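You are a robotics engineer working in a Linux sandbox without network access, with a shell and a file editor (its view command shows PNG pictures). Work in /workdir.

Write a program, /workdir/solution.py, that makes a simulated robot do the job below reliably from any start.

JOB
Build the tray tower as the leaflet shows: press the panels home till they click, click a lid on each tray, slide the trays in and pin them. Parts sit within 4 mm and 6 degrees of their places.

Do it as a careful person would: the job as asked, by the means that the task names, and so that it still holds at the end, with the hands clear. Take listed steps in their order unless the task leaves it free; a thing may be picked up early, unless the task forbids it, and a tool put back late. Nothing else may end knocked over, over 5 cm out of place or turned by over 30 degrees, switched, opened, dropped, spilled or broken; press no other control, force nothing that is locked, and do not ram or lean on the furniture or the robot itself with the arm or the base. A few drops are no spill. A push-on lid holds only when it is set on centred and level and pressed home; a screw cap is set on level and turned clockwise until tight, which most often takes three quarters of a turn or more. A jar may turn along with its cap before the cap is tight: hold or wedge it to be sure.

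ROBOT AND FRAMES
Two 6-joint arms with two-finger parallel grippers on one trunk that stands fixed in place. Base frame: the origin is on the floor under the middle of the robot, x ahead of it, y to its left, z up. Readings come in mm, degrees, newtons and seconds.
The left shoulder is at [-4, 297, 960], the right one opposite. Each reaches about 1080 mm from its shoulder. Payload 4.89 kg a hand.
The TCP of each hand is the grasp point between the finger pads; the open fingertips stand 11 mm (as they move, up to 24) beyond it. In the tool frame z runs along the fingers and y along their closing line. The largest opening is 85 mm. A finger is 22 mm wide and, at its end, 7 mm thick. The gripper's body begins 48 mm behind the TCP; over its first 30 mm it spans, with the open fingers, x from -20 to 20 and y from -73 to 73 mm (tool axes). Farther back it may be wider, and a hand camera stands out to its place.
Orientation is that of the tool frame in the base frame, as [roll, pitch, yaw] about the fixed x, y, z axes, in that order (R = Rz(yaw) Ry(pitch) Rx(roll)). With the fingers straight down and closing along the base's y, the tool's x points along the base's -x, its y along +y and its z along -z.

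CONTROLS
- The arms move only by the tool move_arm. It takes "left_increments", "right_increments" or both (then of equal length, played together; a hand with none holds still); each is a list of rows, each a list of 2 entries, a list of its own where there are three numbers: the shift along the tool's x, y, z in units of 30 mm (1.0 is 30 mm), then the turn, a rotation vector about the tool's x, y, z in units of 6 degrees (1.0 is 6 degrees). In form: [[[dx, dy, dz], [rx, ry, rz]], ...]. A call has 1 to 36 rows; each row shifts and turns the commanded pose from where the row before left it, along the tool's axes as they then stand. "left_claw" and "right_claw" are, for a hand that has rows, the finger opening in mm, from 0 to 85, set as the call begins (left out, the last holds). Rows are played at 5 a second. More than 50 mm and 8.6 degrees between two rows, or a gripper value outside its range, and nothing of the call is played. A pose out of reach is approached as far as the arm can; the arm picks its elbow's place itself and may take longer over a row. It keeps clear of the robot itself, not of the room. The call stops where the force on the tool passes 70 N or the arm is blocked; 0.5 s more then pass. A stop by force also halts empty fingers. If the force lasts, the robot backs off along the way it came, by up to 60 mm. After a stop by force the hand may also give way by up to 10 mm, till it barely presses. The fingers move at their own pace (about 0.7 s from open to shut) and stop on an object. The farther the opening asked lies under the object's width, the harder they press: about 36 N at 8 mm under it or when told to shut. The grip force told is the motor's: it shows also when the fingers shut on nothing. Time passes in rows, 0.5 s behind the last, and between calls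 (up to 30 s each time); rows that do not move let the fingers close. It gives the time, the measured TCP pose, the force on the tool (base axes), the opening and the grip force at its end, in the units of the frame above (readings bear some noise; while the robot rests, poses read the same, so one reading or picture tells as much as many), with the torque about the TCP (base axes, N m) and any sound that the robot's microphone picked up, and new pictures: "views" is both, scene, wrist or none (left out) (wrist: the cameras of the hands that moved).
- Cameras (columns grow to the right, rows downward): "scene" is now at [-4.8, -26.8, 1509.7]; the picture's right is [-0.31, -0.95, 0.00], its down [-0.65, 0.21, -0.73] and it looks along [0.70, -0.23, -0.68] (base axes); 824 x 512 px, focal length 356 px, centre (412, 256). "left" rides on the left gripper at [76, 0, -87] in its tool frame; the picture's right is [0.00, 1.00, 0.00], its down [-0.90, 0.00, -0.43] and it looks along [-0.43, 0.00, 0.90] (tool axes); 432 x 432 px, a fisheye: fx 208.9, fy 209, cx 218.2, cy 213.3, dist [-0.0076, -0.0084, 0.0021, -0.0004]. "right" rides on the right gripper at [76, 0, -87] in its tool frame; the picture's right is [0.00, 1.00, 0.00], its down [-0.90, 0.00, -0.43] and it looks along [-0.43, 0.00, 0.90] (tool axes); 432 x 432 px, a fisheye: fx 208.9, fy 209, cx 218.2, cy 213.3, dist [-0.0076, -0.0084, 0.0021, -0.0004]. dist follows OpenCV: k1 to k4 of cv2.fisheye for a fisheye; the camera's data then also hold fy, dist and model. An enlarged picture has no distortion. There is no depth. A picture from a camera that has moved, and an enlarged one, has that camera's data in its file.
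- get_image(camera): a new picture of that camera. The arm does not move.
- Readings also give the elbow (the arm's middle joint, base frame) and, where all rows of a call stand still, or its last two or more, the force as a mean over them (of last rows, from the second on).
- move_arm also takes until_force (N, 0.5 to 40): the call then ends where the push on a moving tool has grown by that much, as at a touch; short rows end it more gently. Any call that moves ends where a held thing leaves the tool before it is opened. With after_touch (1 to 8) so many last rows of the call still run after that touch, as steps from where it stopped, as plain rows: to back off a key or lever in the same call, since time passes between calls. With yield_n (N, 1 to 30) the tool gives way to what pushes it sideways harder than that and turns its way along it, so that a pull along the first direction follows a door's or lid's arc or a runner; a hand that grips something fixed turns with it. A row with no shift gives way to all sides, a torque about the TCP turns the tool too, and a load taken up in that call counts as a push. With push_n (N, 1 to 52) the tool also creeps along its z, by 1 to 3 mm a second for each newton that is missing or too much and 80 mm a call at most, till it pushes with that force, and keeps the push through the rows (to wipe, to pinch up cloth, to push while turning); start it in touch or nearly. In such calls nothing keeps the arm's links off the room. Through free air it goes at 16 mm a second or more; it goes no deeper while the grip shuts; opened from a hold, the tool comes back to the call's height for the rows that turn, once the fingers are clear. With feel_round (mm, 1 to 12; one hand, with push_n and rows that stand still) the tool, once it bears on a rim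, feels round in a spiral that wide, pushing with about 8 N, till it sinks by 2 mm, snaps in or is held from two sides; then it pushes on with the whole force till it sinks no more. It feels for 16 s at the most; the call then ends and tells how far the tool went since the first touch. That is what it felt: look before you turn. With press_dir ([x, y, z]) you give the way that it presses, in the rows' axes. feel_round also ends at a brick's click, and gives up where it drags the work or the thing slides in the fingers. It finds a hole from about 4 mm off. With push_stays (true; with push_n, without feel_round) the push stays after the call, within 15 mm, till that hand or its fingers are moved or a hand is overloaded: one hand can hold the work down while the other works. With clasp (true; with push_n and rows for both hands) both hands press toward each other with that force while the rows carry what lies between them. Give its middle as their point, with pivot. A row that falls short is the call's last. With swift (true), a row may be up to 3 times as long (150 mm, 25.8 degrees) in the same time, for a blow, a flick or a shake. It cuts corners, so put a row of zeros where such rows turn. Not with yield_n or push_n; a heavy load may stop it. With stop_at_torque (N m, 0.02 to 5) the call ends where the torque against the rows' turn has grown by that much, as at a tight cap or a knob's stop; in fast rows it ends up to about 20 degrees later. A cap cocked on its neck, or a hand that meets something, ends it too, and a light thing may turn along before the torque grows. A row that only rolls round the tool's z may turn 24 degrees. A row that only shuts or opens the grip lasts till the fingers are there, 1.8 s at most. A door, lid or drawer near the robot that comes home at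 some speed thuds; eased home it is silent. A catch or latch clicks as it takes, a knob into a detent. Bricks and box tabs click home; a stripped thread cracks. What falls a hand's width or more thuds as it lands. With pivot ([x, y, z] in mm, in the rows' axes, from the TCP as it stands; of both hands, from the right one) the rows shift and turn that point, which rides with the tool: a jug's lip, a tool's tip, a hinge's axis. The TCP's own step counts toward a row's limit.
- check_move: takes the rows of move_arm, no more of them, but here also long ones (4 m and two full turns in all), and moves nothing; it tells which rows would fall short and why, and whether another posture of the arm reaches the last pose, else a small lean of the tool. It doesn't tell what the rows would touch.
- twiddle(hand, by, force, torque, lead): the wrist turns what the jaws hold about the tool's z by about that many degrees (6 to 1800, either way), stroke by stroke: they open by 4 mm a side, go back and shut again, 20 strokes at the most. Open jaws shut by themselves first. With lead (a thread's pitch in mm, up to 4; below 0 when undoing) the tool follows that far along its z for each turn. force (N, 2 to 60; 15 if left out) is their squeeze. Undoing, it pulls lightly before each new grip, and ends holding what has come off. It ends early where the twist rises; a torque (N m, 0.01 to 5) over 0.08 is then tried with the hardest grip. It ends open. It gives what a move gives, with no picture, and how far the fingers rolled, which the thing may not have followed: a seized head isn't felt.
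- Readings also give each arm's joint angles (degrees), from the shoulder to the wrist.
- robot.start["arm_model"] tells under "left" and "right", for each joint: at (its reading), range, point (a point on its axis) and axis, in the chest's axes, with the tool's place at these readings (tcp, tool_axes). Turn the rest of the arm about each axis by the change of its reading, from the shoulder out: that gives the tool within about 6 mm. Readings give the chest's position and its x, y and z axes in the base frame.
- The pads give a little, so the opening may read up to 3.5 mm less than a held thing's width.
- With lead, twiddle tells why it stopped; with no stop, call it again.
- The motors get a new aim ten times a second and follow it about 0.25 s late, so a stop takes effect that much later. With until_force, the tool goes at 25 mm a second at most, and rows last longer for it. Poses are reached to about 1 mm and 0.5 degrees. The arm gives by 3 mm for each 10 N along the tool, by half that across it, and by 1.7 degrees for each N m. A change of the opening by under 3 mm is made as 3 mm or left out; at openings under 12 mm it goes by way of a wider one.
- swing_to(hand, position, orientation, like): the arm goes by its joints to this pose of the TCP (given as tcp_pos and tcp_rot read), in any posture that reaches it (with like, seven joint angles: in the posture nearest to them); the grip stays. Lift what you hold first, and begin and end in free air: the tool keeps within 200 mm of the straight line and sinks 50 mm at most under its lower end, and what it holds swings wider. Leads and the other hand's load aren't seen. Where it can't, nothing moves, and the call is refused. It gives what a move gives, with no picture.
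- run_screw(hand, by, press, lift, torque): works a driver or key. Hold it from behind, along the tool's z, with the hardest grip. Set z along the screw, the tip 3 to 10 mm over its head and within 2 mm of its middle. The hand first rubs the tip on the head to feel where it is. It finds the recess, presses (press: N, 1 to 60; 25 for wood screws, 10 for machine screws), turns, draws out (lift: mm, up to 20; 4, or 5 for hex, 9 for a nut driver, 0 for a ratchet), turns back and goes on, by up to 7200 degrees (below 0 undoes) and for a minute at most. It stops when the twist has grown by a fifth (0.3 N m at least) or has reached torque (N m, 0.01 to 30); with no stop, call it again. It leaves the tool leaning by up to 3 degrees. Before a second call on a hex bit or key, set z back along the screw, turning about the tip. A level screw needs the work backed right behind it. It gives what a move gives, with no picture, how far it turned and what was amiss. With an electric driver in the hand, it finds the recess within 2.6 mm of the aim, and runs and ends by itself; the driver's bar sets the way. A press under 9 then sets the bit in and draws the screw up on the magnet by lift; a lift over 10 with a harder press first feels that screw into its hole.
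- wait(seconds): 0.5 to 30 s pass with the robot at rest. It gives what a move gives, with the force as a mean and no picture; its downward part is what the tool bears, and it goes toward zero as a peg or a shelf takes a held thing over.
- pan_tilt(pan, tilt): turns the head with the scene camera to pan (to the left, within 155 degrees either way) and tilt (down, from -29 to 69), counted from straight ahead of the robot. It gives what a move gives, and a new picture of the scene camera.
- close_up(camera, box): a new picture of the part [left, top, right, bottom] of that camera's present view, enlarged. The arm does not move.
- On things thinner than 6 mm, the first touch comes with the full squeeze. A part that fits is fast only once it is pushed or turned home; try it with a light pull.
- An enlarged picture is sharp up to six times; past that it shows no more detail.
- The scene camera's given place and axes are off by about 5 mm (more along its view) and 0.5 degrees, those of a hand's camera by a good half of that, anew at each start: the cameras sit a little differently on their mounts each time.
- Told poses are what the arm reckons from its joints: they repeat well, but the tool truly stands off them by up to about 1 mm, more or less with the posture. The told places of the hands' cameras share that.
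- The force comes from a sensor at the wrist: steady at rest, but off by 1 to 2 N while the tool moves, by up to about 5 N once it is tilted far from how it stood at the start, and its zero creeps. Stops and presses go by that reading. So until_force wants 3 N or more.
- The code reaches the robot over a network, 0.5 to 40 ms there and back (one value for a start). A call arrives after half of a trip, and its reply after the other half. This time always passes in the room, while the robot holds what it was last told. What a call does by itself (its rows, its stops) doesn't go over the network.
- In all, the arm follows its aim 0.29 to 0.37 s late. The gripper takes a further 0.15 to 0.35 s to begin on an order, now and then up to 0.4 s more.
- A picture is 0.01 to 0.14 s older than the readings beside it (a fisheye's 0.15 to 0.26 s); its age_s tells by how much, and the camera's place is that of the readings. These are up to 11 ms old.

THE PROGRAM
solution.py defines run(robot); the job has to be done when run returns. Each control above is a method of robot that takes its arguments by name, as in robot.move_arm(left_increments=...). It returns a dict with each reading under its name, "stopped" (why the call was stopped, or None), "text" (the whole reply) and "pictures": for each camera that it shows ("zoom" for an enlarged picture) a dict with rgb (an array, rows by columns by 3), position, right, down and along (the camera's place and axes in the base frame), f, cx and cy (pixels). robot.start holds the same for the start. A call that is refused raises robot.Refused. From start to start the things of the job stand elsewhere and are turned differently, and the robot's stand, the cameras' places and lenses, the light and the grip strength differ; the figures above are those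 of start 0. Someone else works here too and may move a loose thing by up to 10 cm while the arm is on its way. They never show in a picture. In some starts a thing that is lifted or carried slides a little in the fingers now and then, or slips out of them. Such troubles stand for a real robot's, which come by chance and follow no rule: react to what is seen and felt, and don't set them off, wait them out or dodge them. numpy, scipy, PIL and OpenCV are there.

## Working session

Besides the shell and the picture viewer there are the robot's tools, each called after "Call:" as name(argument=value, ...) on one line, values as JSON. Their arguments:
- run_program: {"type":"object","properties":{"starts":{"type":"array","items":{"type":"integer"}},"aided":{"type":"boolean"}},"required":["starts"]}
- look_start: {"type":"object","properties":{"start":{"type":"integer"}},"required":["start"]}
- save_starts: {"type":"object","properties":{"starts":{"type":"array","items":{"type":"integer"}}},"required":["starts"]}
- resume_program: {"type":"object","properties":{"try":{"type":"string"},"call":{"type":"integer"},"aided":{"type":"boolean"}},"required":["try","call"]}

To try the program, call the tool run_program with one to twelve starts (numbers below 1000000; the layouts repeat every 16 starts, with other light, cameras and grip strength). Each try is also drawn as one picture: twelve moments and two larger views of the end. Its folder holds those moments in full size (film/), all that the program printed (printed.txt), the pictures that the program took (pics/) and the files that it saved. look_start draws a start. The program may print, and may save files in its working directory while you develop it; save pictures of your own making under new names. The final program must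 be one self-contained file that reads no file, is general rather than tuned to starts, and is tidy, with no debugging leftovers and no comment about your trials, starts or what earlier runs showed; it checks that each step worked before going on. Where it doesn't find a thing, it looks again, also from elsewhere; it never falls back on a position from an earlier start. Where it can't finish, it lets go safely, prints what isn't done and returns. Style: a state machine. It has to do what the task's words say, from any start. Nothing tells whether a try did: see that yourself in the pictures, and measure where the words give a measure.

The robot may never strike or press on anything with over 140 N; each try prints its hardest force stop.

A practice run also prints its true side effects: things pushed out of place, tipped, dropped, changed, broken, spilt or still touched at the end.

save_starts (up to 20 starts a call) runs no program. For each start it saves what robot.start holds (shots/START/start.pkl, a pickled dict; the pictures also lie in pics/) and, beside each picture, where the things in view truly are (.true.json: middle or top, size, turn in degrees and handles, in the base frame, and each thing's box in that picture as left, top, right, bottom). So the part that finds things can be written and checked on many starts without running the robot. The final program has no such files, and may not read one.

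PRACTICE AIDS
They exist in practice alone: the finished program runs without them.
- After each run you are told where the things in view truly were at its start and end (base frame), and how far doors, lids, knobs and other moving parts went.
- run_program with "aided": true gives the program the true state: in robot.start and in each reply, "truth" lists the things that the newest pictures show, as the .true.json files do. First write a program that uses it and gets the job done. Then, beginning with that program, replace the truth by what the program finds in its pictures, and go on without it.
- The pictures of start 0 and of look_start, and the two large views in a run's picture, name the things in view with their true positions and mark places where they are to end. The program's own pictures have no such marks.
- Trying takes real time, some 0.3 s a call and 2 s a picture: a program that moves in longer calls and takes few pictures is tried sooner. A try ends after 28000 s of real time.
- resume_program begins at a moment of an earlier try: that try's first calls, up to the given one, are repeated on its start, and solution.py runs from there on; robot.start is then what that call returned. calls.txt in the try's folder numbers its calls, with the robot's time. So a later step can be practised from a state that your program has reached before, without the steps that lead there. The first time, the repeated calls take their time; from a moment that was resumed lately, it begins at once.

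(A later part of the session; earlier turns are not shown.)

```bash
cd /workdir && python3 dev/final.py && cp solution.py dev/sol_047.py && rm -rf src_ctx13 && cp -r src src_ctx13 && sed -n 1,400p solution.py
```

```text
once: ['check', 'numpy', 'press', 'slide', 'thread']
unused in guesses {'score'}
undefined: set() 2626 lines
"""Builds the tray tower: back, sides, top, four lidded trays and the locking pin.

Lengths are in mm, angles in degrees, forces in N. A pose is a 4 x 4 matrix.
"""
import copy
import itertools
import time
from collections import Counter, namedtuple
from contextlib import contextmanager, suppress
from enum import Enum, auto
from functools import lru_cache

import cv2
import numpy as np
from scipy.optimize import least_squares
from scipy.spatial.distance import cdist
from scipy.spatial.transform import Rotation

# ---------------------------------------------------------------- geometry

EYE = np.eye(4)
AXES = np.eye(3)


def pose(rotation=AXES, position=(0, 0, 0)):
    matrix = np.eye(4)
    matrix[:3, :3] = rotation
    matrix[:3, 3] = position
    return matrix


def shift(x=0.0, y=0.0, z=0.0):
    return pose(position=(x, y, z))


def turn(axis, degrees):
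    c, s = np.cos(np.radians(degrees)), np.sin(np.radians(degrees))
    i, j = {"x": (1, 2), "y": (2, 0), "z": (0, 1)}[axis]
    matrix = np.eye(4)
    matrix[i, i] = matrix[j, j] = c
    matrix[j, i], matrix[i, j] = s, -s
    return matrix


inv = np.linalg.inv


def squared(matrix):
    """The same pose, rid of rounding errors."""
    return pose(Rotation.from_matrix(matrix[:3, :3]).as_matrix(), matrix[:3, 3])


def apply(matrix, points):
    return np.asarray(points, float) @ matrix[:3, :3].T + matrix[:3, 3]


def from_twist(twist):
    """The pose for three shifts and a rotation vector."""
    return pose(Rotation.from_rotvec(twist[3:], degrees=True).as_matrix(), twist[:3])


def to_twist(matrix):
    return np.r_[matrix[:3, 3], Rotation.from_matrix(matrix[:3, :3]).as_rotvec(degrees=True)]


def difference(a, b):
    """The distance and the angle between two poses."""
    twist = to_twist(inv(a) @ b)
    return np.linalg.norm(twist[:3]), np.linalg.norm(twist[3:])


def heading(matrix):
    return np.degrees(np.arctan2(matrix[1, 0], matrix[0, 0]))


def slant(matrix):
    """How far a part's z axis is from the vertical."""
    return np.degrees(np.arccos(np.clip(matrix[2, 2], -1, 1)))


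def flat(x, y, z, yaw):
    return shift(x, y, z) @ turn("z", yaw)


def wrap(degrees):
    return (degrees + 180) % 360 - 180


def unit(vectors):
    vectors = np.asarray(vectors, float)
    return vectors / np.maximum(np.linalg.norm(vectors, axis=-1, keepdims=True), 1e-9)


def dot(a, b):
    return np.einsum("...i,...i", a, b)


def pointing(yaw, lean=0.0):
    """A tool turned so that its camera trails the heading yaw and its fingers lean ahead."""
    return turn("z", yaw) @ turn("y", 180 - lean)


class Box:
    def __init__(self, xs, ys, zs, frame=EYE):
        limits = np.sort(np.array([xs, ys, zs], float), axis=1)
        self.half = (limits[:, 1] - limits[:, 0]) / 2
        self.frame = frame @ pose(position=limits.mean(axis=1))

    def placed(self, frame, grow=0.0):
        box = copy.copy(self)
        box.half, box.frame = self.half + grow, frame @ self.frame
        return box

    def wire(self, spacing):
        """Points along the twelve edges."""
        ticks = [np.linspace(-1, 1, max(2, int(np.ceil(2 * h / spacing)) + 1)) for h in self.half]
        grid = np.array(list(itertools.product(*ticks)))
        return apply(self.frame, grid[(np.abs(grid) == 1).sum(axis=1) >= 2] * self.half)


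class Boxes:
    """Several boxes, stacked so that they can be tested all at once."""

    def __init__(self, boxes):
        boxes = list(boxes)
        frames = np.array([box.frame for box in boxes]).reshape(-1, 4, 4)
        self.axes, self.centres = frames[:, :3, :3], frames[:, :3, 3]
        self.halves = np.array([box.half for box in boxes]).reshape(-1, 3)
        self.extents = (np.abs(self.axes) @ self.halves[..., None])[..., 0]

    def near(self, groups, reach):
        """The pairs of a group of points and a box that may come within reach of each other."""
        columns = groups.transpose(0, 2, 1)
        low, high = columns.min(axis=2, initial=np.inf) - reach, columns.max(axis=2, initial=-np.inf) + reach
        return np.nonzero(np.all((self.centres - self.extents < high[:, None])
                                 & (self.centres + self.extents > low[:, None]), axis=2))

    def clearance(self, groups, radii=0.0, reach=30.0):
        """For each group of points, the gap from balls round them to the nearest box, up to reach."""
        group, box = self.near(groups, reach + np.max(radii))
        local = self.axes[box].transpose(0, 2, 1) @ (groups[group] - self.centres[box, None]).transpose(0, 2, 1)
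        over = np.abs(local) - self.halves[box, :, None]
        gaps = np.sqrt(np.sum(np.maximum(over, 0) ** 2, axis=1)) + np.minimum(over.max(axis=1), 0) - radii
        least = np.full(len(groups), reach)
        np.minimum.at(least, group, gaps.min(axis=1, initial=reach))
        return least

    def crossed(self, starts, ends):
        """Which of the straight lines run through any of the boxes."""
        hit = np.zeros(starts.shape[:-1], bool)
        for i in self.near(np.vstack([starts.reshape(-1, 3), ends.reshape(-1, 3)])[None], 0)[1]:
            start, way = (starts - self.centres[i]) @ self.axes[i], (ends - starts) @ self.axes[i]
            way = np.where(np.abs(way) < 1e-9, 1e-9, way)
            middle, half = -start / way, self.halves[i] / np.abs(way)
            hit |= np.maximum((middle - half).max(axis=-1), 0) < np.minimum((middle + half).min(axis=-1), 1)
        return hit


# ---------------------------------------------------------------- the parts

UP = AXES[2]
TINTS = {  # weights on the contrasts in R, G and B that tell a part from what lies round it; the stronger set counts
    "white": [(0.0, 0.3, 0.7)], "wood": [(0.5, 0.6, -0.1)], "black": [(-0.4, -0.3, -0.3)],
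    "grey": [(-2.0, 0.0, 2.0), (-0.2, -0.2, -0.2)], "steel": [(0.0, 0.3, 0.7), (-0.4, -0.3, -0.3)],
    "teal": [(-1.0, 0.7, 0.3)], "purple": [(0.3, -1.2, 0.9)], "green": [(-0.8, 1.1, -0.3)],
    "yellow": [(0.5, 0.5, -1.0)], "red": [(1.0, -0.7, -0.3)], "blue": [(-0.8, 0.0, 0.8)],
    "brown": [(2.0, 0.0, -2.0), (-0.4, -0.3, -0.3)],
}


class Shape:
    """A part's solid boxes, and points on those of its edges that show in pictures."""

    def __init__(self):
        self.boxes = []
        self.coloured = []
        self.rows = []

    def solid(self, box, tint=None):
        self.boxes.append(box)
        if tint:
            self.coloured.append((box, tint))

    def point(self, place, tangent, face_a, face_b, tint, outline_only=False, bulge=0.0):
        self.rows.append(np.r_[place, unit(tangent), face_a, face_b, TINTS[tint][0], TINTS[tint][-1],
                               outline_only, bulge])

    def edge(self, start, end, face_a, face_b, tint, outline_only=False, bulge=0.0, spacing=2.5):
        start, end = np.array(start, float), np.array(end, float)
        count = max(2, int(np.linalg.norm(end - start) / spacing))
        for share in (np.arange(count) + 0.5) / count:
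            self.point(start + share * (end - start), end - start, face_a, face_b, tint, outline_only, bulge)

    def rectangle(self, xs, ys, z, tint, trim=0.7, face=UP, sense=1, **options):
        """The rim of a level face; sense -1 makes it the rim of a hole."""
        for side in (0, 1):
            out = (2 * side - 1) * sense
            self.edge((xs[side], ys[0] + trim, z), (xs[side], ys[1] - trim, z), face, (out, 0, 0), tint, **options)
            self.edge((xs[0] + trim, ys[side], z), (xs[1] - trim, ys[side], z), face, (0, out, 0), tint, **options)

    def block(self, xs, ys, zs, tint, radius=0.0, outline_only=False):
        """A solid box whose upright corners may be rounded."""
        self.solid(Box(xs, ys, zs), tint)
        self.rectangle(xs, ys, zs[1], tint, radius + 0.7, outline_only=outline_only)
        if tint != "wood":   # shaded wood looks like the table
            self.rectangle(xs, ys, zs[0], tint, radius + 0.7, face=-UP, outline_only=True)
        if not radius:
            for i, j in itertools.product((0, 1), repeat=2):
                self.edge((xs[i], ys[j], zs[0] + 0.7), (xs[i], ys[j], zs[1] - 0.7),
                          (2 * i - 1, 0, 0), (0, 2 * j - 1, 0), tint, outline_only)

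    def circle(self, centre, radius, tint, face=UP, sense=1, painted=False, count=16, **options):
        for angle in np.linspace(0, 2 * np.pi, count, endpoint=False):
            out = np.array([np.cos(angle), np.sin(angle), 0])
            side = 0.01 * out - face if painted else sense * out
            self.point(np.array(centre) + radius * out, np.cross(UP, out), face, side, tint, **options)

    def rod(self, radius, zs, tint, spacing):
        """An upright cylinder. Its outline lies wherever its side turns away from the camera."""
        self.solid(Box(around(0, 0.7 * radius), around(0, 0.7 * radius), zs), tint)
        for bulge in (radius, -radius):
            self.edge((0, 0, zs[0] + 2), (0, 0, zs[1] - 2), UP, UP, tint, bulge=bulge, spacing=spacing)

    def done(self):
        table = np.array(self.rows)
        self.points, self.tangents, self.face_a, self.face_b = np.split(table[:, :12], 4, axis=1)
        self.tints = table[:, 12:18].reshape(-1, 2, 3)
        self.outline_only, self.bulge = table[:, 18] > 0, table[:, 19]
        self.wire = np.vstack([box.wire(max(12, box.half.max() / 10)) for box in self.boxes])
        self.middle = (self.wire.min(axis=0) + self.wire.max(axis=0)) / 2
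        return self


def around(middle, half):
    return middle - half, middle + half


BASE_HEIGHT = 18.0
PANEL_HEIGHT = 132.0     # between the shoulders
PANEL_THICKNESS = 6.0
FOOT_TAB = 11.5
HEAD_TAB = 7.5
PANEL_X = 31.0
PIN_Y = -52.0
TRAY_HOLE_Y = -62.5
TRAY_HEIGHT = 14.0
LID_LIP = 3.8
LID_PLATE = 6.0
LID_HEIGHT = 14.5
TOP_PLATE = 8.0
TOP_HEIGHT = 28.0
RAILS = (4.0, 36.0, 68.0, 100.0)   # their upper faces, over the base
PIN_LENGTH = 140.0
PIN_HEAD = 16.0
TABLE_HEIGHT = 740.0
TABLE_SIZE = (790.0, 833.0)   # front to back, wall to left edge


def base_shape():
    """Origin under its middle; the trays enter from -y, the purple side stands at +x."""
    shape = Shape()
    shape.block((-60, 60), (-80, 80), (0, BASE_HEIGHT), "white", radius=10)
    for xs, ys in ((around(0, 20.4), around(58.5, 3.4)), (around(PANEL_X, 3.4), around(10, 30.4)),
                   (around(-PANEL_X, 3.4), around(-15, 12.4)), (around(-PANEL_X, 3.4), around(35, 12.4))):
        shape.rectangle(xs, ys, BASE_HEIGHT - 0.8, "white", sense=-1)
    shape.circle((47, 10, BASE_HEIGHT), 5, "purple", painted=True)
    shape.circle((-47, 10, BASE_HEIGHT), 5, "teal", painted=True)
    return shape.done()


def panel_shape(half_width, tint, tabs, rail_side, fallen=False):
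    """Origin in the middle of the lower shoulder; x runs through the panel. A fallen one shows its tabs and rails."""
    shape = Shape()
    shape.block((-3, 3), (-half_width, half_width), (0, PANEL_HEIGHT), tint, outline_only=fallen)
    for ys, root, tip in [((-15, 15), PANEL_HEIGHT, PANEL_HEIGHT + HEAD_TAB)] + [(ys, 0, -FOOT_TAB) for ys in tabs]:
        taper = tip - 2.5 * np.sign(tip)
        if fallen:
            shape.block((-3, 3), ys, sorted((root, taper)), tint, outline_only=True)
            shape.block((-1, 1), (ys[0] + 2, ys[1] - 2), sorted((taper, tip)), tint, outline_only=True)
        else:
            shape.solid(Box((-3, 3), ys, (root, tip)))
    for side in () if fallen else (1, -1):   # a held panel is seen edge on: only the edges across it tell how it sits
        for y, z, half, face in ((half_width, 0, 2.2, -UP), (half_width, PANEL_HEIGHT, 2.2, UP),
                                 (15, PANEL_HEIGHT, 2, UP), (13, PANEL_HEIGHT + HEAD_TAB, 0.6, UP)):
            shape.edge((-half, side * y, z), (half, side * y, z), face, (0, side, 0), tint, spacing=half / 4)
    for rail in RAILS if rail_side else ():
        shape.block(sorted((3 * rail_side, 8 * rail_side)), (-half_width, half_width), (rail - 4, rail), tint,
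                    outline_only=True)
        for z, face in ((rail, UP), (rail - 4, -UP)) if fallen else ():
            shape.edge((8 * rail_side, 4 - half_width, z), (8 * rail_side, half_width - 4, z), face, face, tint,
                       spacing=5)
    return shape.done()


def top_shape():
    """Origin on its underside, midway between the side slots."""
    shape = Shape()
    shape.block((-41.7, 41.7), (-44.8, 53.8), (0, TOP_PLATE), "white", radius=4)
    for xs, ys in ((around(0, 15.4), around(48.5, 3.4)), (around(PANEL_X, 3.4), around(0, 15.4)),
                   (around(-PANEL_X, 3.4), around(0, 15.4))):
        shape.rectangle(xs, ys, TOP_PLATE, "white", sense=-1)
        shape.rectangle(xs, ys, 0, "white", face=-UP, sense=-1)
    shape.solid(Box((-7, 7), (-22, 22), (TOP_PLATE, TOP_HEIGHT)))
    return shape.done()


def tray_shape(tint):
    """Origin under the middle of its body; the handle points to -y."""
    shape = Shape()
    shape.block((-27, 27), (-44, 44), (0, TRAY_HEIGHT), tint, radius=4, outline_only=True)
    shape.block((-13, 13), (-74, -44), (0, TRAY_HEIGHT), tint, outline_only=True)
    shape.edge((-12, -74, TRAY_HEIGHT), (12, -74, TRAY_HEIGHT), UP, (0, -1, 0), tint)
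    shape.circle((0, TRAY_HOLE_Y, TRAY_HEIGHT - 2), 4.5, tint, sense=-1)
    return shape.done()


def lid_shape():
    """Origin under its middle."""
    shape = Shape()
    shape.block((-27, 27), (-44, 44), (LID_LIP, LID_PLATE), "white", radius=4, outline_only=True)
    shape.solid(Box((-24, 24), (-41, 41), (0, LID_LIP)))
    shape.solid(Box((-6, 6), (-18, 18), (LID_PLATE, LID_HEIGHT)))
    for end in (1, -1):   # what shows of it between the fingers that hold its tray
        for y, half in ((44, 11), (18, 4)):
            shape.edge((-half, end * y, LID_PLATE), (half, end * y, LID_PLATE), UP, (0, end, 0), "white",
                       spacing=half / 3)
    return shape.done()


def rack_shape():
    shape = Shape()
    shape.block((-110, 110), (-55, 55), (0, 18), "wood", radius=6)
    return shape.done()


def pin_block_shape():
    shape = Shape()
    shape.block((-30, 30), (-30, 30), (0, 45), "wood", radius=5)
    return shape.done()


def pin_shape():
    """Origin at its tip."""
    shape = Shape()
    shape.rod(3, (0, PIN_LENGTH - PIN_HEAD), "steel", spacing=5)
    shape.rod(9, (PIN_LENGTH - PIN_HEAD, PIN_LENGTH), "black", spacing=1.5)
    shape.circle((0, 0, 0.5), 2.5, "steel", face=-UP, count=32, outline_only=True)
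    shape.circle((0, 0, PIN_LENGTH - PIN_HEAD), 9, "black", face=-UP, count=24, outline_only=True)
    shape.circle((0, 0, PIN_LENGTH - 1), 8.5, "black", count=24, outline_only=True)
    return shape.done()


def leaflet_shape():
    """Origin in the middle of its foot; it leans back toward +x."""
    shape = Shape()
    board = turn("y", -60.5)
    shape.solid(Box((0, 301), (-210, 210), (-6, 0), board))
    shape.coloured += [(Box((4, 40), (-210, 210), (0, 2)), "white"), (Box((-30, -4), (-210, 210), (0, 2)), "brown"),
                       (Box((-4, 24), (-290, -226), (0, 2)), "brown")]
    shape.solid(Box((0, 160), (-210, 210), (0, 4)))
    corners = apply(board, [(0, -210, 0), (301, -210, 0), (301, 210, 0), (0, 210, 0)])
    for start, end in zip(corners, np.roll(corners, -1, axis=0)):
        out = unit(np.cross(end - start, board[:3, 2]))
        shape.edge(start, end, board[:3, 2], 0.01 * out - board[:3, 2], "white", spacing=8)
    return shape.done()


def table_shape():
    """Origin on its top, at the front corner by the wall; x runs to the back, y to the left."""
    shape = Shape()
    depth, width = TABLE_SIZE
    shape.solid(Box((0, depth), (0, width), (-25, -1)))
    shape.edge((0, 0, 0), (depth, 0, 0), UP, (0, -0.01, -1), "brown", spacing=8)
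    shape.edge((0, width, 0), (depth, width, 0), UP, (0, 0.01, -1), "brown", spacing=8)
    shape.edge((0, 0, 0), (0, width, 0), UP, (-0.01, 0, -1), "white", spacing=8)
    return shape.done()


TRAYS = ("green", "yellow", "red", "blue")   # from the bottom up, as in the leaflet
PANEL_BUILDS = {"back": (34, "grey", [(-20, 20)], 0), "purple": (45, "purple", [(-30, 30)], -1),
                "teal": (45, "teal", [(-37, -13), (13, 37)], 1)}
PANELS = tuple(PANEL_BUILDS)
SHAPES = {
    "base": base_shape(), "top": top_shape(), "lid": lid_shape(), "rack": rack_shape(),
    "block": pin_block_shape(), "pin": pin_shape(), "leaflet": leaflet_shape(), "table": table_shape(),
    **{kind: panel_shape(*build) for kind, build in PANEL_BUILDS.items()},
    **{colour: tray_shape(colour) for colour in TRAYS},
}
FALLEN_SHAPES = SHAPES | {kind: panel_shape(*build, fallen=True) for kind, build in PANEL_BUILDS.items()}
NEARLY_SYMMETRIC = {"top": shift(y=9) @ turn("z", 180), "base": turn("z", 180)}
LOOSE = PANELS + TRAYS + ("top", "lid", "pin")
HOLDERS = {**dict.fromkeys(PANELS, "rack"), "pin": "block"}
IN_HOLDER = {"back": flat(0, 0, 18, 90), "purple": shift(85, 0, 18), "teal": shift(-85, 0, 18), "pin": shift(z=5)}
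ON_TRAY = shift(z=TRAY_HEIGHT - LID_LIP)
IN_TOWER = {
    "back": flat(0, 58.5, BASE_HEIGHT, 90),
    "purple": flat(PANEL_X, 10, BASE_HEIGHT, 0),
    "teal": flat(-PANEL_X, 10, BASE_HEIGHT, 0),
    "top": shift(0, 10, BASE_HEIGHT + PANEL_HEIGHT),
    "pin": shift(0, PIN_Y, BASE_HEIGHT + RAILS[-1] + TRAY_HEIGHT + PIN_HEAD - PIN_LENGTH),
```

```bash
cd /workdir && grep -n -i "debug\|truth\|open(\|pickle\|sleep\|trial\|start [0-9]\|aided\|earlier" solution.py; cat src/e_survey.py | head -300
```

```text
# ---------------------------------------------------------------- finding things

COLOURS = {  # against the table, as logs: red over green, blue over green, brightness; the play in hue and brightness
    "white": (-0.13, 0.13, 0.65, 0.14, 0.38), "wood": (-0.03, -0.08, 0.36, 0.08, 0.25),
    "grey": (-0.16, 0.18, -0.05, 0.11, 0.55), "black": (-0.10, 0.11, -1.10, 0.30, 0.55),
    "steel": (-0.13, 0.13, 0.10, 0.14, 0.70), "teal": (-0.88, 0.13, -0.50, 0.45, 1.00),
    "purple": (0.30, 0.80, -0.20, 0.38, 0.80), "green": (-1.03, -0.42, -0.40, 0.38, 0.80),
    "yellow": (0.06, -1.20, 0.00, 0.70, 0.80), "red": (1.18, 0.24, -0.60, 0.60, 0.80),
    "blue": (-0.58, 0.87, -0.30, 0.45, 0.80), "brown": (0.00, 0.00, -0.10, 0.09, 0.35),
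}


def levelled(place):
    return flat(place[0, 3], place[1, 3], TABLE_HEIGHT, heading(place))


def grounded(place, eye):
    """The pose moved along the line of sight until it stands on the table."""
    way = place[:3, 3] - eye
    return levelled(shift(*(way * (TABLE_HEIGHT - place[2, 3]) / way[2])) @ place)


class Plan:
    """A picture redrawn as a level plane seen from above: rows run along the frame's x, columns along its y."""

    def __init__(self, picture, frame, xs, ys, step, blockers=()):
        self.frame, self.step = frame @ shift(xs[0], ys[0]), step
        grid = np.stack(np.meshgrid(np.arange(0, xs[1] - xs[0], step), np.arange(0, ys[1] - ys[0], step), [0.0],
                                    indexing="ij"), axis=-1)[:, :, 0]
        self.picture, self.points = picture, apply(self.frame, grid)
        pixels = picture.project(self.points)
        self.logs = np.log(picture.sample(pixels) + 10)
        self.seen = picture.inside(pixels) & ~self.behind(blockers)

    def behind(self, blockers):
        """Where the robot or one of the boxes hides the plane."""
        rows, columns, _ = self.points.shape
        return self.picture.hidden(self.points[::3, ::3], blockers).repeat(3, 0).repeat(3, 1)[:rows, :columns]

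    def place(self, row, column, yaw):
        return self.frame @ flat(row * self.step, column * self.step, 0, yaw)


def find_table(pictures, facing):
    """The table's frame: origin at its front corner by the wall, x to the back, y to the left."""
    step = 5.0
    depth, width = (int(size / step) for size in TABLE_SIZE)
    plans = [Plan(picture, flat(0, 0, TABLE_HEIGHT, facing), (-400, 1900), (-1150, 1150), step) for picture in pictures]
    middle = (plans[0].seen.shape[1] / 2, plans[0].seen.shape[0] / 2)

    def attempt(yaw):
        warp = cv2.getRotationMatrix2D(middle, -yaw, 1)
        sides = []
        for axis, length in ((0, width), (1, depth)):
            clear = 0
            for plan in plans:
                logs = cv2.warpAffine(plan.logs, warp, plan.seen.shape[::-1])
                seen = cv2.warpAffine(plan.seen.astype(np.float32), warp, plan.seen.shape[::-1]) > 0.99
                change = np.roll(logs, -1, axis) - np.roll(logs, 1, axis)
                change = np.clip(change, -0.25, 0.25) * (np.roll(seen, -1, axis) & np.roll(seen, 1, axis))[..., None]
                mean = cv2.blur(change, (length, 1) if axis == 0 else (1, length), anchor=(0, 0),
                                borderType=cv2.BORDER_CONSTANT)
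                clear = clear + np.stack([mean.mean(axis=-1), 2 * (mean[..., 2] - mean[..., 0])])
            sides.append(np.sqrt(np.abs(clear)) * np.sign(clear))
        across, along = sides
        score = (across[0, :-depth, :-width] + np.abs(across[0, depth:, :-width]) / 2
                 - along[0, :-depth, :-width] + along[1, :-depth, width:])
        row, column = np.unravel_index(np.argmax(score), score.shape)
        x, y = cv2.invertAffineTransform(warp) @ (column, row, 1)
        return score[row, column], yaw, plans[0].place(y, x, yaw)

    _, rough, _ = max((attempt(yaw) for yaw in np.arange(-44, 45, 2.0)), key=lambda found: found[0])
    score, _, frame = max((attempt(rough + yaw) for yaw in np.arange(-1, 1.1, 0.5)), key=lambda found: found[0])
    return frame, score


class Finder:
    """Looks all over the table in one picture: first for a part's colours, then for its edges."""

    def __init__(self, picture, table, blockers, step=4.0, size=TABLE_SIZE):
        self.picture, self.table, self.blockers, self.step, self.size = picture, table, blockers, step, size
        self.plans = {}
        plan = self.plan(0)
        front = slice(0, len(plan.seen) * 3 // 5)
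        bare = plan.logs[front][plan.seen[front]]
        self.ground = np.median(bare, axis=0) if len(bare) else np.zeros(3)

    def plan(self, height):
        if height not in self.plans:
            self.plans[height] = Plan(self.picture, self.table @ shift(z=height), (0, self.size[0]),
                                      (0, self.size[1]), self.step, self.blockers)
        return self.plans[height]

    def likeness(self, colour, height):
        """How much each spot at a height looks like the colour, and whether it is in view."""
        plan = self.plan(height)
        red, green, blue = np.moveaxis(plan.logs - self.ground, -1, 0)
        reddish, bluish, bright, hue_play, bright_play = COLOURS[colour]
        off = (((red - green - reddish) ** 2 + (blue - green - bluish) ** 2) / hue_play ** 2
               + ((red + green + blue) / 3 - bright) ** 2 / bright_play ** 2)
        return np.dstack([plan.seen / (1 + off ** 3), plan.seen]).astype(np.float32)

    def signs(self, colour):
        """From -1 to 1: how much each spot speaks for the colour. The pin's colours show against what is round them."""
        plan, likeness = self.plan(0), self.likeness(colour, 0)[..., 0]
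        if colour in ("steel", "black"):
            channel, span = (2, 18) if colour == "steel" else (0, 46)
            levels = (45 * plan.logs[..., channel]).astype(np.uint8)
            darker = cv2.medianBlur(levels, int(span / self.step) | 1).astype(np.float32) - levels
            likeness = np.abs(darker) / 10 if colour == "steel" else cv2.blur(darker, (5, 5)) * likeness / 24
        return (2 * np.clip(likeness, 0, 1) - 1) * plan.seen

    def sections(self, members):
        """Level cuts through the coloured boxes, as masks round the origin, by colour and height."""
        cuts = []
        for shape, offset in members:
            for box, colour in shape.coloured:
                corners = box.placed(offset).wire(1000)
                low, high = corners.min(axis=0), corners.max(axis=0)
                if np.prod(high[:2] - low[:2]) > 100 and min(box.half) > 0.9:
                    shares = (0.5,) if high[2] - low[2] < 60 else (0.3, 0.8)
                    cuts += [(4 * round((low[2] + share * (high[2] - low[2])) / 4), colour, low[:2], high[:2])
                             for share in shares]
        half = int(max(np.linalg.norm(np.maximum(-low, high)) for _, _, low, high in cuts) / self.step) + 6
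        ticks = self.step * np.arange(-half, half + 1)
        masks = {}
        for height, colour, low, high in sorted(cuts, key=lambda cut: cut[0]):
            rows, columns = (np.clip(np.minimum(ticks - low[i], high[i] - ticks) / self.step + 0.5, 0, 1)
                             for i in (0, 1))
            mask = np.outer(rows, columns).astype(np.float32)
            for key in masks:
                if key[0] != colour:
                    masks[key] *= 1 - mask
            masks[colour, height] = np.maximum(masks.get((colour, height), 0), mask)
        return masks

    def guesses(self, members, count, swing):
        """The poses at which the colours fit best, each with its score."""
        masks = self.sections(members)
        areas = {key: mask.sum() for key, mask in masks.items()}
        main = max(areas, key=areas.get)
        whole = np.maximum.reduce(list(masks.values()))
        ring = cv2.dilate(whole, np.ones((9, 9))) - cv2.dilate(whole, np.ones((5, 5)))
        weights = {key: np.sqrt(area) for key, area in areas.items() if area > 3}
        terms = [(self.likeness(*key), masks[key], weight / sum(weights.values())) for key, weight in weights.items()]
        terms.append((self.likeness(*main), ring, -0.7))
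        yaws = np.arange(-swing, swing, 10 if len(whole) < 80 else 5)
        scores = np.zeros((len(yaws),) + self.plan(0).seen.shape, np.float32)
        for score, yaw in zip(scores, yaws):
            warp = cv2.getRotationMatrix2D(((len(whole) - 1) / 2,) * 2, float(yaw), 1)
            for likeness, mask, weight in terms:
                sums = cv2.filter2D(likeness, -1, cv2.warpAffine(mask / mask.sum(), warp, mask.shape),
                                    borderType=cv2.BORDER_CONSTANT)
                score += weight * sums[..., 0] / np.maximum(sums[..., 1], 0.7)
        for _ in range(count):
            index, row, column = np.unravel_index(np.argmax(scores), scores.shape)
            yield scores[index, row, column], self.plan(0).place(row, column, yaws[index])
            scores[np.abs(wrap(yaws - yaws[index])) < 35, max(row - 7, 0):row + 8, max(column - 7, 0):column + 9] = -1

    def find(self, members, last=None, count=4, swing=180):
        """The pose at which the shapes stand on the table, or None. last is where they stood before."""
        length = np.ptp(members[0][0].wire, axis=0)
        tries = [(score, place, (14, max(14, length[1] / 10), 4, 0.3, 0.3, 9))
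                 for score, place in self.guesses(members, count, swing) if score > 0.3]
        if last is not None and len(members) > 2:
            tries += [(0.3, shift(x, y) @ levelled(last) @ turn("z", yaw), (26, 26, 3, 0.3, 0.3, 14))
                      for x, y, yaw in itertools.product(range(-90, 91, 45), range(-90, 91, 45), (0, 25, -25))]
        best, best_mark = None, 0.0
        for score, place, play in tries:
            if Boxes(self.blockers).clearance(place[None, None, :3, 3])[0] < 10:
                continue
            fit = Fit(members, place, self.picture, play, self.blockers)
            mark = 2 * fit.match + score
            if fit.match > 0.65 and fit.silhouette > 30 and mark > best_mark:
                best, best_mark = grounded(fit.place, self.picture.eye), mark
        return best


def skin(members, count):
    """Spots all over the coloured faces of joined shapes: places, normals times area, and colours."""
    faces = [(box.placed(offset), colour, axis, side) for shape, offset in members for box, colour in shape.coloured
             for axis in range(3) for side in (1, -1)]
    areas = np.cumsum([4 * np.prod(box.half) / box.half[axis] for box, _, axis, _ in faces])
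    solids = Boxes(box.placed(offset) for shape, offset in members for box in shape.boxes)
    spots = []
    for number in np.arange(count) + 0.5:
        box, colour, axis, side = faces[np.searchsorted(areas, areas[-1] * number / count)]
        local = 2 * (number * np.array([0.819, 0.671, 0.550]) % 1) - 1
        local[axis] = side
        place, normal = apply(box.frame, local * box.half), side * box.frame[:3, axis]
        if solids.clearance((place + normal)[None, None])[0] > 0:
            spots.append((place, normal * areas[-1] / count, colour))
    return [np.array(column) for column in zip(*spots)]


class Swarm:
    """Finds a fallen part, in whatever attitude: many poses vie to cover the most of its colours in all pictures.

    Where other things stand, its colours prove little; behind tall ones their lack proves nothing, nor do posters.
    """

    STEP = 2.0
    AREA = TABLE_SIZE

    def __init__(self, members, pictures, table, others, posters):
        self.table, self.chance = table, np.random.default_rng(0)
        self.spots, self.normals, colours = skin(members, 160)
        palette, self.colours = np.unique(colours, return_inverse=True)
        tall = [box for box in others if box.wire(1000)[:, 2].max() > TABLE_HEIGHT + 40]
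        self.views = []
        for picture in pictures:
            finder = Finder(picture, table, posters, self.STEP, self.AREA)
            plan = finder.plan(0)
            signs = np.clip([finder.signs(colour) for colour in palette],
                            plan.behind(tall) - 1.0, 1 - 0.7 * plan.behind(others))
            self.views.append((apply(inv(table), picture.eye), np.pad(signs, ((0, 0), (1, 1), (1, 1)))))

    def signs(self, view, points, colours):
        """From -1 to 1: how much the picture speaks for these colours at the points, given in the table's frame."""
        eye, signs = view
        ways = points - eye
        cells = (eye[:2] - ways[..., :2] * eye[2] / np.minimum(ways[..., 2:], -1)) / self.STEP + 1.5
        cells = np.clip(cells, 0, np.array(signs.shape[1:]) - 1).astype(int)
        return np.where(points[..., 2] < -3, -1.0, signs[colours, cells[..., 0], cells[..., 1]])

    def scores(self, turns, places):
        axes = turns.as_matrix().transpose(0, 2, 1)
        points, normals = self.spots @ axes + places[:, None], self.normals @ axes
        total = 0
        for view in self.views:
            to_eye = view[0] - points
            sizes = np.maximum(dot(normals, to_eye), 0) / dot(to_eye, to_eye) ** 1.5
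            cover = dot(sizes, self.signs(view, points, self.colours))
            total += np.sign(cover) * np.sqrt(np.abs(cover))
        return total

    def seeds(self, count):
        """Random poses, each of which puts one spot of the part where all pictures show that spot's colour."""
        points = self.chance.uniform(0, self.AREA + (110,), (600000, 3))
        spots = self.chance.integers(len(self.spots), size=len(points))
        support = sum(self.signs(view, points, self.colours[spots]) for view in self.views)
        best = np.argsort(-support)[:count // 5].repeat(5)
        turns = Rotation.from_quat(self.chance.normal(size=(len(best), 4)))
        return turns, points[best] - turns.apply(self.spots[spots[best]])

    def poses(self, count):
        """The best poses, in the room's frame."""
        turns, places = self.seeds(10000)
        scores = self.scores(turns, places)
        for size, spread in zip(np.geomspace(2000, 40, 24).astype(int), np.geomspace(20, 2, 24)):
            best = np.argsort(-scores)[:size]
            turns, places, scores = turns[best], places[best], scores[best]
            for _ in range(min(2000 // size, 10) + 1):
                pivots = self.spots[self.chance.integers(len(self.spots), size=size)]
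                steps = self.chance.normal(size=(size, 6)) * self.chance.uniform(0, spread, (size, 1))
                new_turns = Rotation.from_rotvec(steps[:, 3:], degrees=True) * turns
                new_places = places + steps[:, :3] + turns.apply(pivots) - new_turns.apply(pivots)
                new_scores = self.scores(new_turns, new_places)
                better = (new_scores > scores)[:, None]
                turns = Rotation.from_quat(np.where(better, new_turns.as_quat(), turns.as_quat()))
                places, scores = np.where(better, new_places, places), np.maximum(scores, new_scores)
        found = []
        for i in np.argsort(-scores):
            place = self.table @ pose(turns[i].as_matrix(), places[i])
            spots = apply(place, self.spots)
            if all(cdist(spots, apply(other, self.spots)).min(axis=1).max() > 15 for other in found):
                found.append(place)
        return found[:count]


class PinSwarm(Swarm):
    """The pin is too thin to be hit upon by chance, and may roll to the next table."""

    AREA = (TABLE_SIZE[0], TABLE_SIZE[1] + 100)

    def seeds(self, count):
        """Poses in all directions round the spots that look the most like its head."""
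        points = self.chance.uniform(0, self.AREA + (PIN_LENGTH,), (1500000, 3))
        support = sum(self.signs(view, points, self.colours[np.argmax(self.spots[:, 2])]) for view in self.views)
        points = points[np.argsort(-support)[:3000]]
        heads = []
        while len(points) and len(heads) < 8:
            near = np.linalg.norm(points - points[0], axis=1) < 20
            heads.append(points[near][:20].mean(axis=0))
            points = points[~near]
        heads = np.repeat(heads, count // 2, axis=0)
        turns = Rotation.from_quat(self.chance.normal(size=(len(heads), 4)))
        return turns, heads - turns.apply((0, 0, PIN_LENGTH - PIN_HEAD / 2))
```

Call:
run_program(starts=[300,301,302,303,304,305,306,307], aided=false)

```text
start 300: the program ran to its end; ended at 812 s after 514 calls; force stops 0; side effects: none; picture: runs/047_start300/film.png
truly, at the start (base frame, mm): tower base middle [786.0, -127.0, 749.0], turned -76.0 degrees; green drill tray middle [754.0, -422.0, 747.0], turned -92.0 degrees; yellow drill tray middle [679.0, -255.0, 747.0], turned 90.0 degrees; red drill tray middle [795.0, -514.0, 747.0], turned -75.0 degrees; blue drill tray middle [767.0, -334.0, 747.0], turned -85.0 degrees; locking pin middle [701.0, 119.0, 815.0], turned -76.0 degrees; teal tower side middle [839.0, 179.0, 822.0], turned -82.0 degrees; tower back middle [850.0, 97.0, 822.0], turned -82.0 degrees; purple tower side middle [862.0, 15.0, 822.0], turned -82.0 degrees; tower top middle [626.0, -30.0, 754.0], turned -86.0 degrees; tray lid middle [990.0, -505.0, 747.0], turned 2.0 degrees; tray lid middle [899.0, -257.0, 747.0], turned -106.0 degrees; tray lid middle [635.0, -412.0, 747.0], turned 170.0 degrees; tray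 lid middle [912.0, -359.0, 747.0], turned -10.0 degrees; pin block middle [701.0, 119.0, 762.0], turned -76.0 degrees; panel rack middle [850.0, 97.0, 749.0], turned -82.0 degrees
truly, at the end (base frame, mm): tower base middle [793.0, -123.0, 749.0], turned -77.0 degrees; green drill tray middle [789.0, -123.0, 769.0], turned -77.0 degrees; yellow drill tray middle [789.0, -124.0, 801.0], turned -77.0 degrees; red drill tray middle [789.0, -124.0, 833.0], turned -77.0 degrees; blue drill tray middle [789.0, -124.0, 865.0], turned -77.0 degrees; locking pin middle [744.0, -134.0, 818.0], turned -78.0 degrees; teal tower side middle [796.0, -93.0, 822.0], turned -78.0 degrees; tower back middle [850.0, -110.0, 822.0], turned -77.0 degrees; purple tower side middle [809.0, -148.0, 822.0], turned -78.0 degrees; tower top middle [807.0, -120.0, 904.0], turned -77.0 degrees; tray lid middle [804.0, -120.0, 877.0], turned 103.0 degrees; tray lid middle [804.0, -121.0, 813.0], turned -77.0 degrees; tray lid middle [804.0, -120.0, 845.0], turned 103.0 degrees; tray lid middle [803.0, -120.0, 781.0], turned -77.0 degrees
The tray tower is built and pinned.

start 301: the program ran to its end; ended at 700 s after 441 calls; force stops 0; side effects: none; picture: runs/047_start301/film.png
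truly, at the start (base frame, mm): tower base middle [717.0, -252.0, 749.0], turned -93.0 degrees; green drill tray middle [601.0, -532.0, 747.0], turned 95.0 degrees; yellow drill tray middle [697.0, -362.0, 747.0], turned -93.0 degrees; red drill tray middle [635.0, -628.0, 747.0], turned 77.0 degrees; blue drill tray middle [660.0, -445.0, 747.0], turned -92.0 degrees; locking pin middle [644.0, 31.0, 815.0], turned -85.0 degrees; teal tower side middle [817.0, 28.0, 822.0], turned -90.0 degrees; tower back middle [817.0, -55.0, 822.0], turned -90.0 degrees; purple tower side middle [816.0, -137.0, 822.0], turned -90.0 degrees; tower top middle [639.0, -79.0, 754.0], turned 113.0 degrees; tray lid middle [811.0, -491.0, 747.0], turned -111.0 degrees; tray lid middle [843.0, -396.0, 747.0], turned -89.0 degrees; tray lid middle [812.0, -591.0, 747.0], turned -64.0 degrees; tray lid middle [569.0, -344.0, 747.0], turned 33.0 degrees; pin block middle [643.0, 31.0, 762.0], turned -85.0 degrees; panel rack middle [817.0, -55.0, 749.0], turned -90.0 degrees
truly, at the end (base frame, mm): tower base middle [725.0, -252.0, 749.0], turned -92.0 degrees; green drill tray middle [722.0, -251.0, 769.0], turned -92.0 degrees; yellow drill tray middle [721.0, -253.0, 801.0], turned -93.0 degrees; red drill tray middle [722.0, -252.0, 833.0], turned -92.0 degrees; blue drill tray middle [721.0, -251.0, 865.0], turned -92.0 degrees; locking pin middle [673.0, -249.0, 818.0], turned -92.0 degrees; teal tower side middle [736.0, -224.0, 822.0], turned -92.0 degrees; tower back middle [784.0, -254.0, 822.0], turned -92.0 degrees; purple tower side middle [734.0, -281.0, 822.0], turned -92.0 degrees; tower top middle [740.0, -252.0, 904.0], turned -92.0 degrees; tray lid middle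 [736.0, -253.0, 813.0], turned 88.0 degrees; tray lid middle [737.0, -252.0, 781.0], turned -92.0 degrees; tray lid middle [737.0, -252.0, 845.0], turned 88.0 degrees; tray lid middle [736.0, -252.0, 877.0], turned 88.0 degrees
The tray tower is built and pinned.

start 302: the program ran to its end; ended at 649 s after 417 calls; force stops 0; side effects: none; picture: runs/047_start302/film.png
truly, at the start (base frame, mm): tower base middle [694.0, -191.0, 749.0], turned -100.0 degrees; green drill tray middle [585.0, -503.0, 747.0], turned -86.0 degrees; yellow drill tray middle [667.0, -315.0, 747.0], turned -90.0 degrees; red drill tray middle [626.0, -579.0, 747.0], turned -89.0 degrees; blue drill tray middle [616.0, -402.0, 747.0], turned 105.0 degrees; locking pin middle [650.0, 102.0, 815.0], turned -54.0 degrees; teal tower side middle [785.0, 125.0, 822.0], turned -81.0 degrees; tower back middle [799.0, 44.0, 822.0], turned -81.0 degrees; purple tower side middle [812.0, -38.0, 822.0], turned -81.0 degrees; tower top middle [625.0, -21.0, 754.0], turned -78.0 degrees; tray lid middle [809.0, -487.0, 747.0], turned -81.0 degrees; tray lid middle [845.0, -309.0, 747.0], turned -92.0 degrees; tray lid middle [769.0, -583.0, 747.0], turned -76.0 degrees; tray lid middle [771.0, -396.0, 747.0], turned -79.0 degrees; pin block middle [650.0, 102.0, 762.0], turned -54.0 degrees; panel rack middle [799.0, 44.0, 749.0], turned -81.0 degrees
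truly, at the end (base frame, mm): tower base middle [704.0, -191.0, 749.0], turned -100.0 degrees; green drill tray middle [701.0, -190.0, 769.0], turned -101.0 degrees; yellow drill tray middle [701.0, -190.0, 801.0], turned -100.0 degrees; red drill tray middle [700.0, -191.0, 833.0], turned -101.0 degrees; blue drill tray middle [700.0, -190.0, 865.0], turned -100.0 degrees; locking pin middle [652.0, -183.0, 818.0], turned 50.0 degrees; teal tower side middle [719.0, -164.0, 822.0], turned -101.0 degrees; tower back middle [762.0, -201.0, 822.0], turned -101.0 degrees; purple tower side middle [709.0, -220.0, 822.0], turned -101.0 degrees; tower top middle [719.0, -193.0, 904.0], turned -101.0 degrees; tray lid middle [715.0, -194.0, 845.0], turned -101.0 degrees; tray lid middle [715.0, -193.0, 813.0], turned -101.0 degrees; tray lid middle [715.0, -193.0, 877.0], turned 80.0 degrees; tray lid middle [715.0, -193.0, 781.0], turned 80.0 degrees
The tray tower is built and pinned.

start 303: the program ran to its end; ended at 718 s after 462 calls; force stops 0; side effects: none; picture: runs/047_start303/film.png
truly, at the start (base frame, mm): tower base middle [693.0, 564.0, 749.0], turned -42.0 degrees; green drill tray middle [815.0, 270.0, 747.0], turned -45.0 degrees; yellow drill tray middle [674.0, 319.0, 747.0], turned -1.0 degrees; red drill tray middle [818.0, 146.0, 747.0], turned 142.0 degrees; blue drill tray middle [1038.0, 433.0, 747.0], turned 50.0 degrees; locking pin middle [392.0, 578.0, 815.0], turned -79.0 degrees; teal tower side middle [480.0, 791.0, 822.0], turned -30.0 degrees; tower back middle [552.0, 750.0, 822.0], turned -30.0 degrees; purple tower side middle [624.0, 710.0, 822.0], turned -30.0 degrees; tower top middle [498.0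, 499.0, 754.0], turned 113.0 degrees; tray lid middle [873.0, 413.0, 747.0], turned -62.0 degrees; tray lid middle [774.0, 451.0, 747.0], turned -55.0 degrees; tray lid middle [940.0, 271.0, 747.0], turned -18.0 degrees; tray lid middle [599.0, 422.0, 747.0], turned -5.0 degrees; pin block middle [392.0, 578.0, 762.0], turned -79.0 degrees; roof knob middle [268.0, 1022.0, 770.0], turned -45.0 degrees
truly, at the end (base frame, mm): tower base middle [696.0, 566.0, 749.0], turned -42.0 degrees; green drill tray middle [694.0, 563.0, 769.0], turned -42.0 degrees; yellow drill tray middle [694.0, 563.0, 801.0], turned -42.0 degrees; red drill tray middle [694.0, 562.0, 833.0], turned -43.0 degrees; blue drill tray middle [694.0, 563.0, 865.0], turned -43.0 degrees; locking pin middle [660.0, 528.0, 818.0], turned -43.0 degrees; teal tower side middle [682.0, 592.0, 822.0], turned -42.0 degrees; tower back middle [735.0, 609.0, 822.0], turned -42.0 degrees; purple tower side middle [724.0, 554.0, 822.0], turned -42.0 degrees; tower top middle [706.0, 577.0, 904.0], turned -42.0 degrees; tray lid middle [704.0, 574.0, 781.0], turned 138.0 degrees; tray lid middle [704.0, 574.0, 813.0], turned -42.0 degrees; tray lid middle [704.0, 573.0, 845.0], turned 137.0 degrees; tray lid middle [704.0, 574.0, 877.0], turned 137.0 degrees
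press: the lid 2 does not click home
The tray tower is built and pinned.

start 304: the program ran to its end; ended at 890 s after 590 calls; force stops 0; side effects: none; picture: runs/047_start304/film.png
truly, at the start (base frame, mm): tower base middle [738.0, -205.0, 749.0], turned 90.0 degrees; green drill tray middle [726.0, -480.0, 747.0], turned -80.0 degrees; yellow drill tray middle [698.0, -318.0, 747.0], turned -88.0 degrees; red drill tray middle [711.0, -582.0, 747.0], turned 95.0 degrees; blue drill tray middle [724.0, -393.0, 747.0], turned -88.0 degrees; locking pin middle [689.0, 86.0, 815.0], turned -82.0 degrees; teal tower side middle [848.0, 133.0, 822.0], turned -85.0 degrees; tower back middle [855.0, 51.0, 822.0], turned -85.0 degrees; purple tower side middle [862.0, -31.0, 822.0], turned -85.0 degrees; tower top middle [702.0, -75.0, 754.0], turned 76.0 degrees; tray lid middle [1006.0, -549.0, 747.0], turned -2.0 degrees; tray lid middle [894.0, -189.0, 747.0], turned -97.0 degrees; tray lid middle [918.0, -521.0, 747.0], turned 163.0 degrees; tray lid middle [900.0, -315.0, 747.0], turned -114.0 degrees; pin block middle [689.0, 86.0, 762.0], turned -82.0 degrees
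truly, at the end (base frame, mm): tower base middle [739.0, -205.0, 749.0], turned -90.0 degrees; green drill tray middle [736.0, -205.0, 769.0], turned -90.0 degrees; yellow drill tray middle [735.0, -205.0, 801.0], turned -90.0 degrees; red drill tray middle [736.0, -204.0, 833.0], turned -90.0 degrees; blue drill tray middle [736.0, -205.0, 865.0], turned -90.0 degrees; locking pin middle [688.0, -206.0, 818.0], turned -180.0 degrees; teal tower side middle [750.0, -176.0, 822.0], turned -90.0 degrees; tower back middle [798.0, -205.0, 822.0], turned -90.0 degrees; purple tower side middle [749.0, -233.0, 822.0], turned -90.0 degrees; tower top middle [754.0, -205.0, 904.0], turned -90.0 degrees; tray lid middle [751.0, -205.0, 877.0], turned 90.0 degrees; tray lid middle [750.0, -205.0, 813.0], turned 90.0 degrees; tray lid middle [751.0, -204.0, 845.0], turned -90.0 degrees; tray lid middle [751.0, -205.0, 781.0], turned 90.0 degrees
press: the teal does not click home
The tray tower is built and pinned.

start 305: the program ran to its end; ended at 16 s after 6 calls; force stops 0; side effects: none; picture: runs/047_start305/film.png
truly, at the start (base frame, mm): tower base middle [639.0, 518.0, 749.0], turned -39.0 degrees; green drill tray middle [752.0, 204.0, 747.0], turned -53.0 degrees; yellow drill tray middle [606.0, 316.0, 747.0], turned 149.0 degrees; red drill tray middle [786.0, 77.0, 747.0], turned -31.0 degrees; blue drill tray middle [698.0, 286.0, 747.0], turned -41.0 degrees; locking pin middle [349.0, 574.0, 815.0], turned -17.0 degrees; teal tower side middle [447.0, 773.0, 822.0], turned -53.0 degrees; tower back middle [496.0, 707.0, 822.0], turned -53.0 degrees; purple tower side middle [546.0, 641.0, 822.0], turned -53.0 degrees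; tower top middle [459.0, 407.0, 754.0], turned -49.0 degrees; tray lid middle [894.0, 333.0, 747.0], turned -29.0 degrees; tray lid middle [738.0, 452.0, 747.0], turned -38.0 degrees; tray lid middle [980.0, 287.0, 747.0], turned 138.0 degrees; tray lid middle [807.0, 398.0, 747.0], turned -49.0 degrees; roof knob middle [233.0, 986.0, 770.0], turned -45.0 degrees; panel rack middle [496.0, 707.0, 749.0], turned -53.0 degrees
truly, at the end (base frame, mm): tower base middle [639.0, 518.0, 749.0], turned -39.0 degrees; green drill tray middle [752.0, 204.0, 747.0], turned -53.0 degrees; yellow drill tray middle [606.0, 316.0, 747.0], turned 149.0 degrees; red drill tray middle [786.0, 77.0, 747.0], turned -31.0 degrees; blue drill tray middle [698.0, 286.0, 747.0], turned -41.0 degrees; locking pin middle [349.0, 574.0, 815.0], turned -17.0 degrees; teal tower side middle [447.0, 773.0, 822.0], turned -53.0 degrees; tower back middle [496.0, 707.0, 822.0], turned -53.0 degrees; purple tower side middle [546.0, 641.0, 822.0], turned -53.0 degrees; tower top middle [459.0, 407.0, 754.0], turned -49.0 degrees; tray lid middle [894.0, 333.0, 747.0], turned -29.0 degrees; tray lid middle [738.0, 452.0, 747.0], turned -38.0 degrees; tray lid middle [980.0, 287.0, 747.0], turned 138.0 degrees; tray lid middle [807.0, 398.0, 747.0], turned -49.0 degrees
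survey: the table is not in view
survey: the table is not in view
survey: the table is not in view
survey: the table is not in view
survey: the table is not in view
Not done: back, purple, teal, top, green, yellow, red, blue, pin

start 306: the program ran to its end; ended at 654 s after 423 calls; force stops 0; side effects: none; picture: runs/047_start306/film.png
truly, at the start (base frame, mm): tower base middle [773.0, -150.0, 749.0], turned -83.0 degrees; green drill tray middle [601.0, -421.0, 747.0], turned -89.0 degrees; yellow drill tray middle [574.0, -188.0, 747.0], turned 65.0 degrees; red drill tray middle [609.0, -510.0, 747.0], turned -91.0 degrees; blue drill tray middle [585.0, -344.0, 747.0], turned -84.0 degrees; locking pin middle [576.0, 125.0, 815.0], turned -109.0 degrees; teal tower side middle [764.0, 157.0, 822.0], turned -76.0 degrees; tower back middle [785.0, 77.0, 822.0], turned -76.0 degrees; purple tower side middle [805.0, -3.0, 822.0], turned -76.0 degrees; tower top middle [633.0, 22.0, 754.0], turned 93.0 degrees; tray lid middle [753.0, -429.0, 747.0], turned 8.0 degrees; tray lid middle [822.0, -302.0, 747.0], turned -106.0 degrees; tray lid middle [885.0, -514.0, 747.0], turned -180.0 degrees; tray lid middle [874.0, -405.0, 747.0], turned 108.0 degrees; pin block middle [576.0, 125.0, 762.0], turned -109.0 degrees; panel rack middle [785.0, 77.0, 749.0], turned -76.0 degrees
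truly, at the end (base frame, mm): tower base middle [785.0, -149.0, 749.0], turned -84.0 degrees; green drill tray middle [781.0, -149.0, 769.0], turned -84.0 degrees; yellow drill tray middle [781.0, -148.0, 801.0], turned -84.0 degrees; red drill tray middle [781.0, -150.0, 833.0], turned -84.0 degrees; blue drill tray middle [781.0, -148.0, 865.0], turned -84.0 degrees; locking pin middle [734.0, -153.0, 818.0], turned 174.0 degrees; teal tower side middle [792.0, -119.0, 822.0], turned -84.0 degrees; tower back middle [843.0, -143.0, 822.0], turned -84.0 degrees; purple tower side middle [798.0, -176.0, 822.0], turned -84.0 degrees; tower top middle [800.0, -147.0, 904.0], turned -84.0 degrees; tray lid middle [796.0, -147.0, 877.0], turned 96.0 degrees; tray lid middle [796.0, -147.0, 813.0], turned 96.0 degrees; tray lid middle [796.0, -148.0, 845.0], turned -85.0 degrees; tray lid middle [796.0, -148.0, 781.0], turned 96.0 degrees
The tray tower is built and pinned.

start 307: the program ran to its end; ended at 4497 s after 1951 calls; force stops 2, the hardest at 81 N; side effects: none; picture: runs/047_start307/film.png
truly, at the start (base frame, mm): tower base middle [748.0, -346.0, 749.0], turned -84.0 degrees; green drill tray middle [613.0, -580.0, 747.0], turned -86.0 degrees; yellow drill tray middle [583.0, -417.0, 747.0], turned -15.0 degrees; red drill tray middle [701.0, -729.0, 747.0], turned -74.0 degrees; blue drill tray middle [554.0, -700.0, 747.0], turned -9.0 degrees; locking pin middle [689.0, -82.0, 815.0], turned -62.0 degrees; teal tower side middle [808.0, -63.0, 822.0], turned -82.0 degrees; tower back middle [819.0, -145.0, 822.0], turned -82.0 degrees; purple tower side middle [830.0, -227.0, 822.0], turned -82.0 degrees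; tower top middle [582.0, -188.0, 754.0], turned 6.0 degrees; tray lid middle [830.0, -553.0, 747.0], turned -69.0 degrees; tray lid middle [832.0, -461.0, 747.0], turned -85.0 degrees; tray lid middle [842.0, -681.0, 747.0], turned -60.0 degrees; tray lid middle [691.0, -470.0, 747.0], turned -79.0 degrees; pin block middle [689.0, -82.0, 762.0], turned -62.0 degrees; panel rack middle [819.0, -145.0, 749.0], turned -82.0 degrees
truly, at the end (base frame, mm): tower base middle [755.0, -352.0, 749.0], turned -82.0 degrees; green drill tray middle [751.0, -353.0, 769.0], turned -82.0 degrees; yellow drill tray middle [751.0, -353.0, 801.0], turned -82.0 degrees; red drill tray middle [751.0, -353.0, 833.0], turned -82.0 degrees; blue drill tray middle [554.0, -700.0, 747.0], turned -9.0 degrees; locking pin middle [689.0, -82.0, 815.0], turned -62.0 degrees; teal tower side middle [761.0, -322.0, 822.0], turned -82.0 degrees; tower back middle [813.0, -344.0, 822.0], turned -82.0 degrees; purple tower side middle [769.0, -379.0, 822.0], turned -82.0 degrees; tower top middle [645.0, -243.0, 755.0], turned 18.0 degrees; tray lid middle [766.0, -351.0, 781.0], turned 98.0 degrees; tray lid middle [803.0, -450.0, 747.0], turned -85.0 degrees; tray lid middle [766.0, -351.0, 845.0], turned -82.0 degrees; tray lid middle [766.0, -351.0, 813.0], turned -82.0 degrees
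pick: the fingers meet something on their way down to the lid 2
pick: the lid 2 is not where it was
carry: the right hand finds no clear way
lay: the right arm is held up as it lowers the lid 2
lay: the right arm is held up as it lowers the lid 2
pick: the lid 2 is not where it was
search: cannot find: lid 2
search: cannot find: lid 2
pick: the base is not held as it should be
pick: the base is not held as it should be
pick: the base is not held as it should be
pick: the base is not where it was
search: cannot find: lid 2
search: cannot find: lid 2
search: cannot find: lid 2
search: cannot find: lid 2
search: cannot find: lid 2
search: cannot find: lid 2
search: cannot find: lid 2
search: cannot find: lid 2
search: cannot find: lid 2
search: cannot find: lid 2
search: cannot find: lid 2
search: cannot find: lid 2
Not done: blue, pin
```

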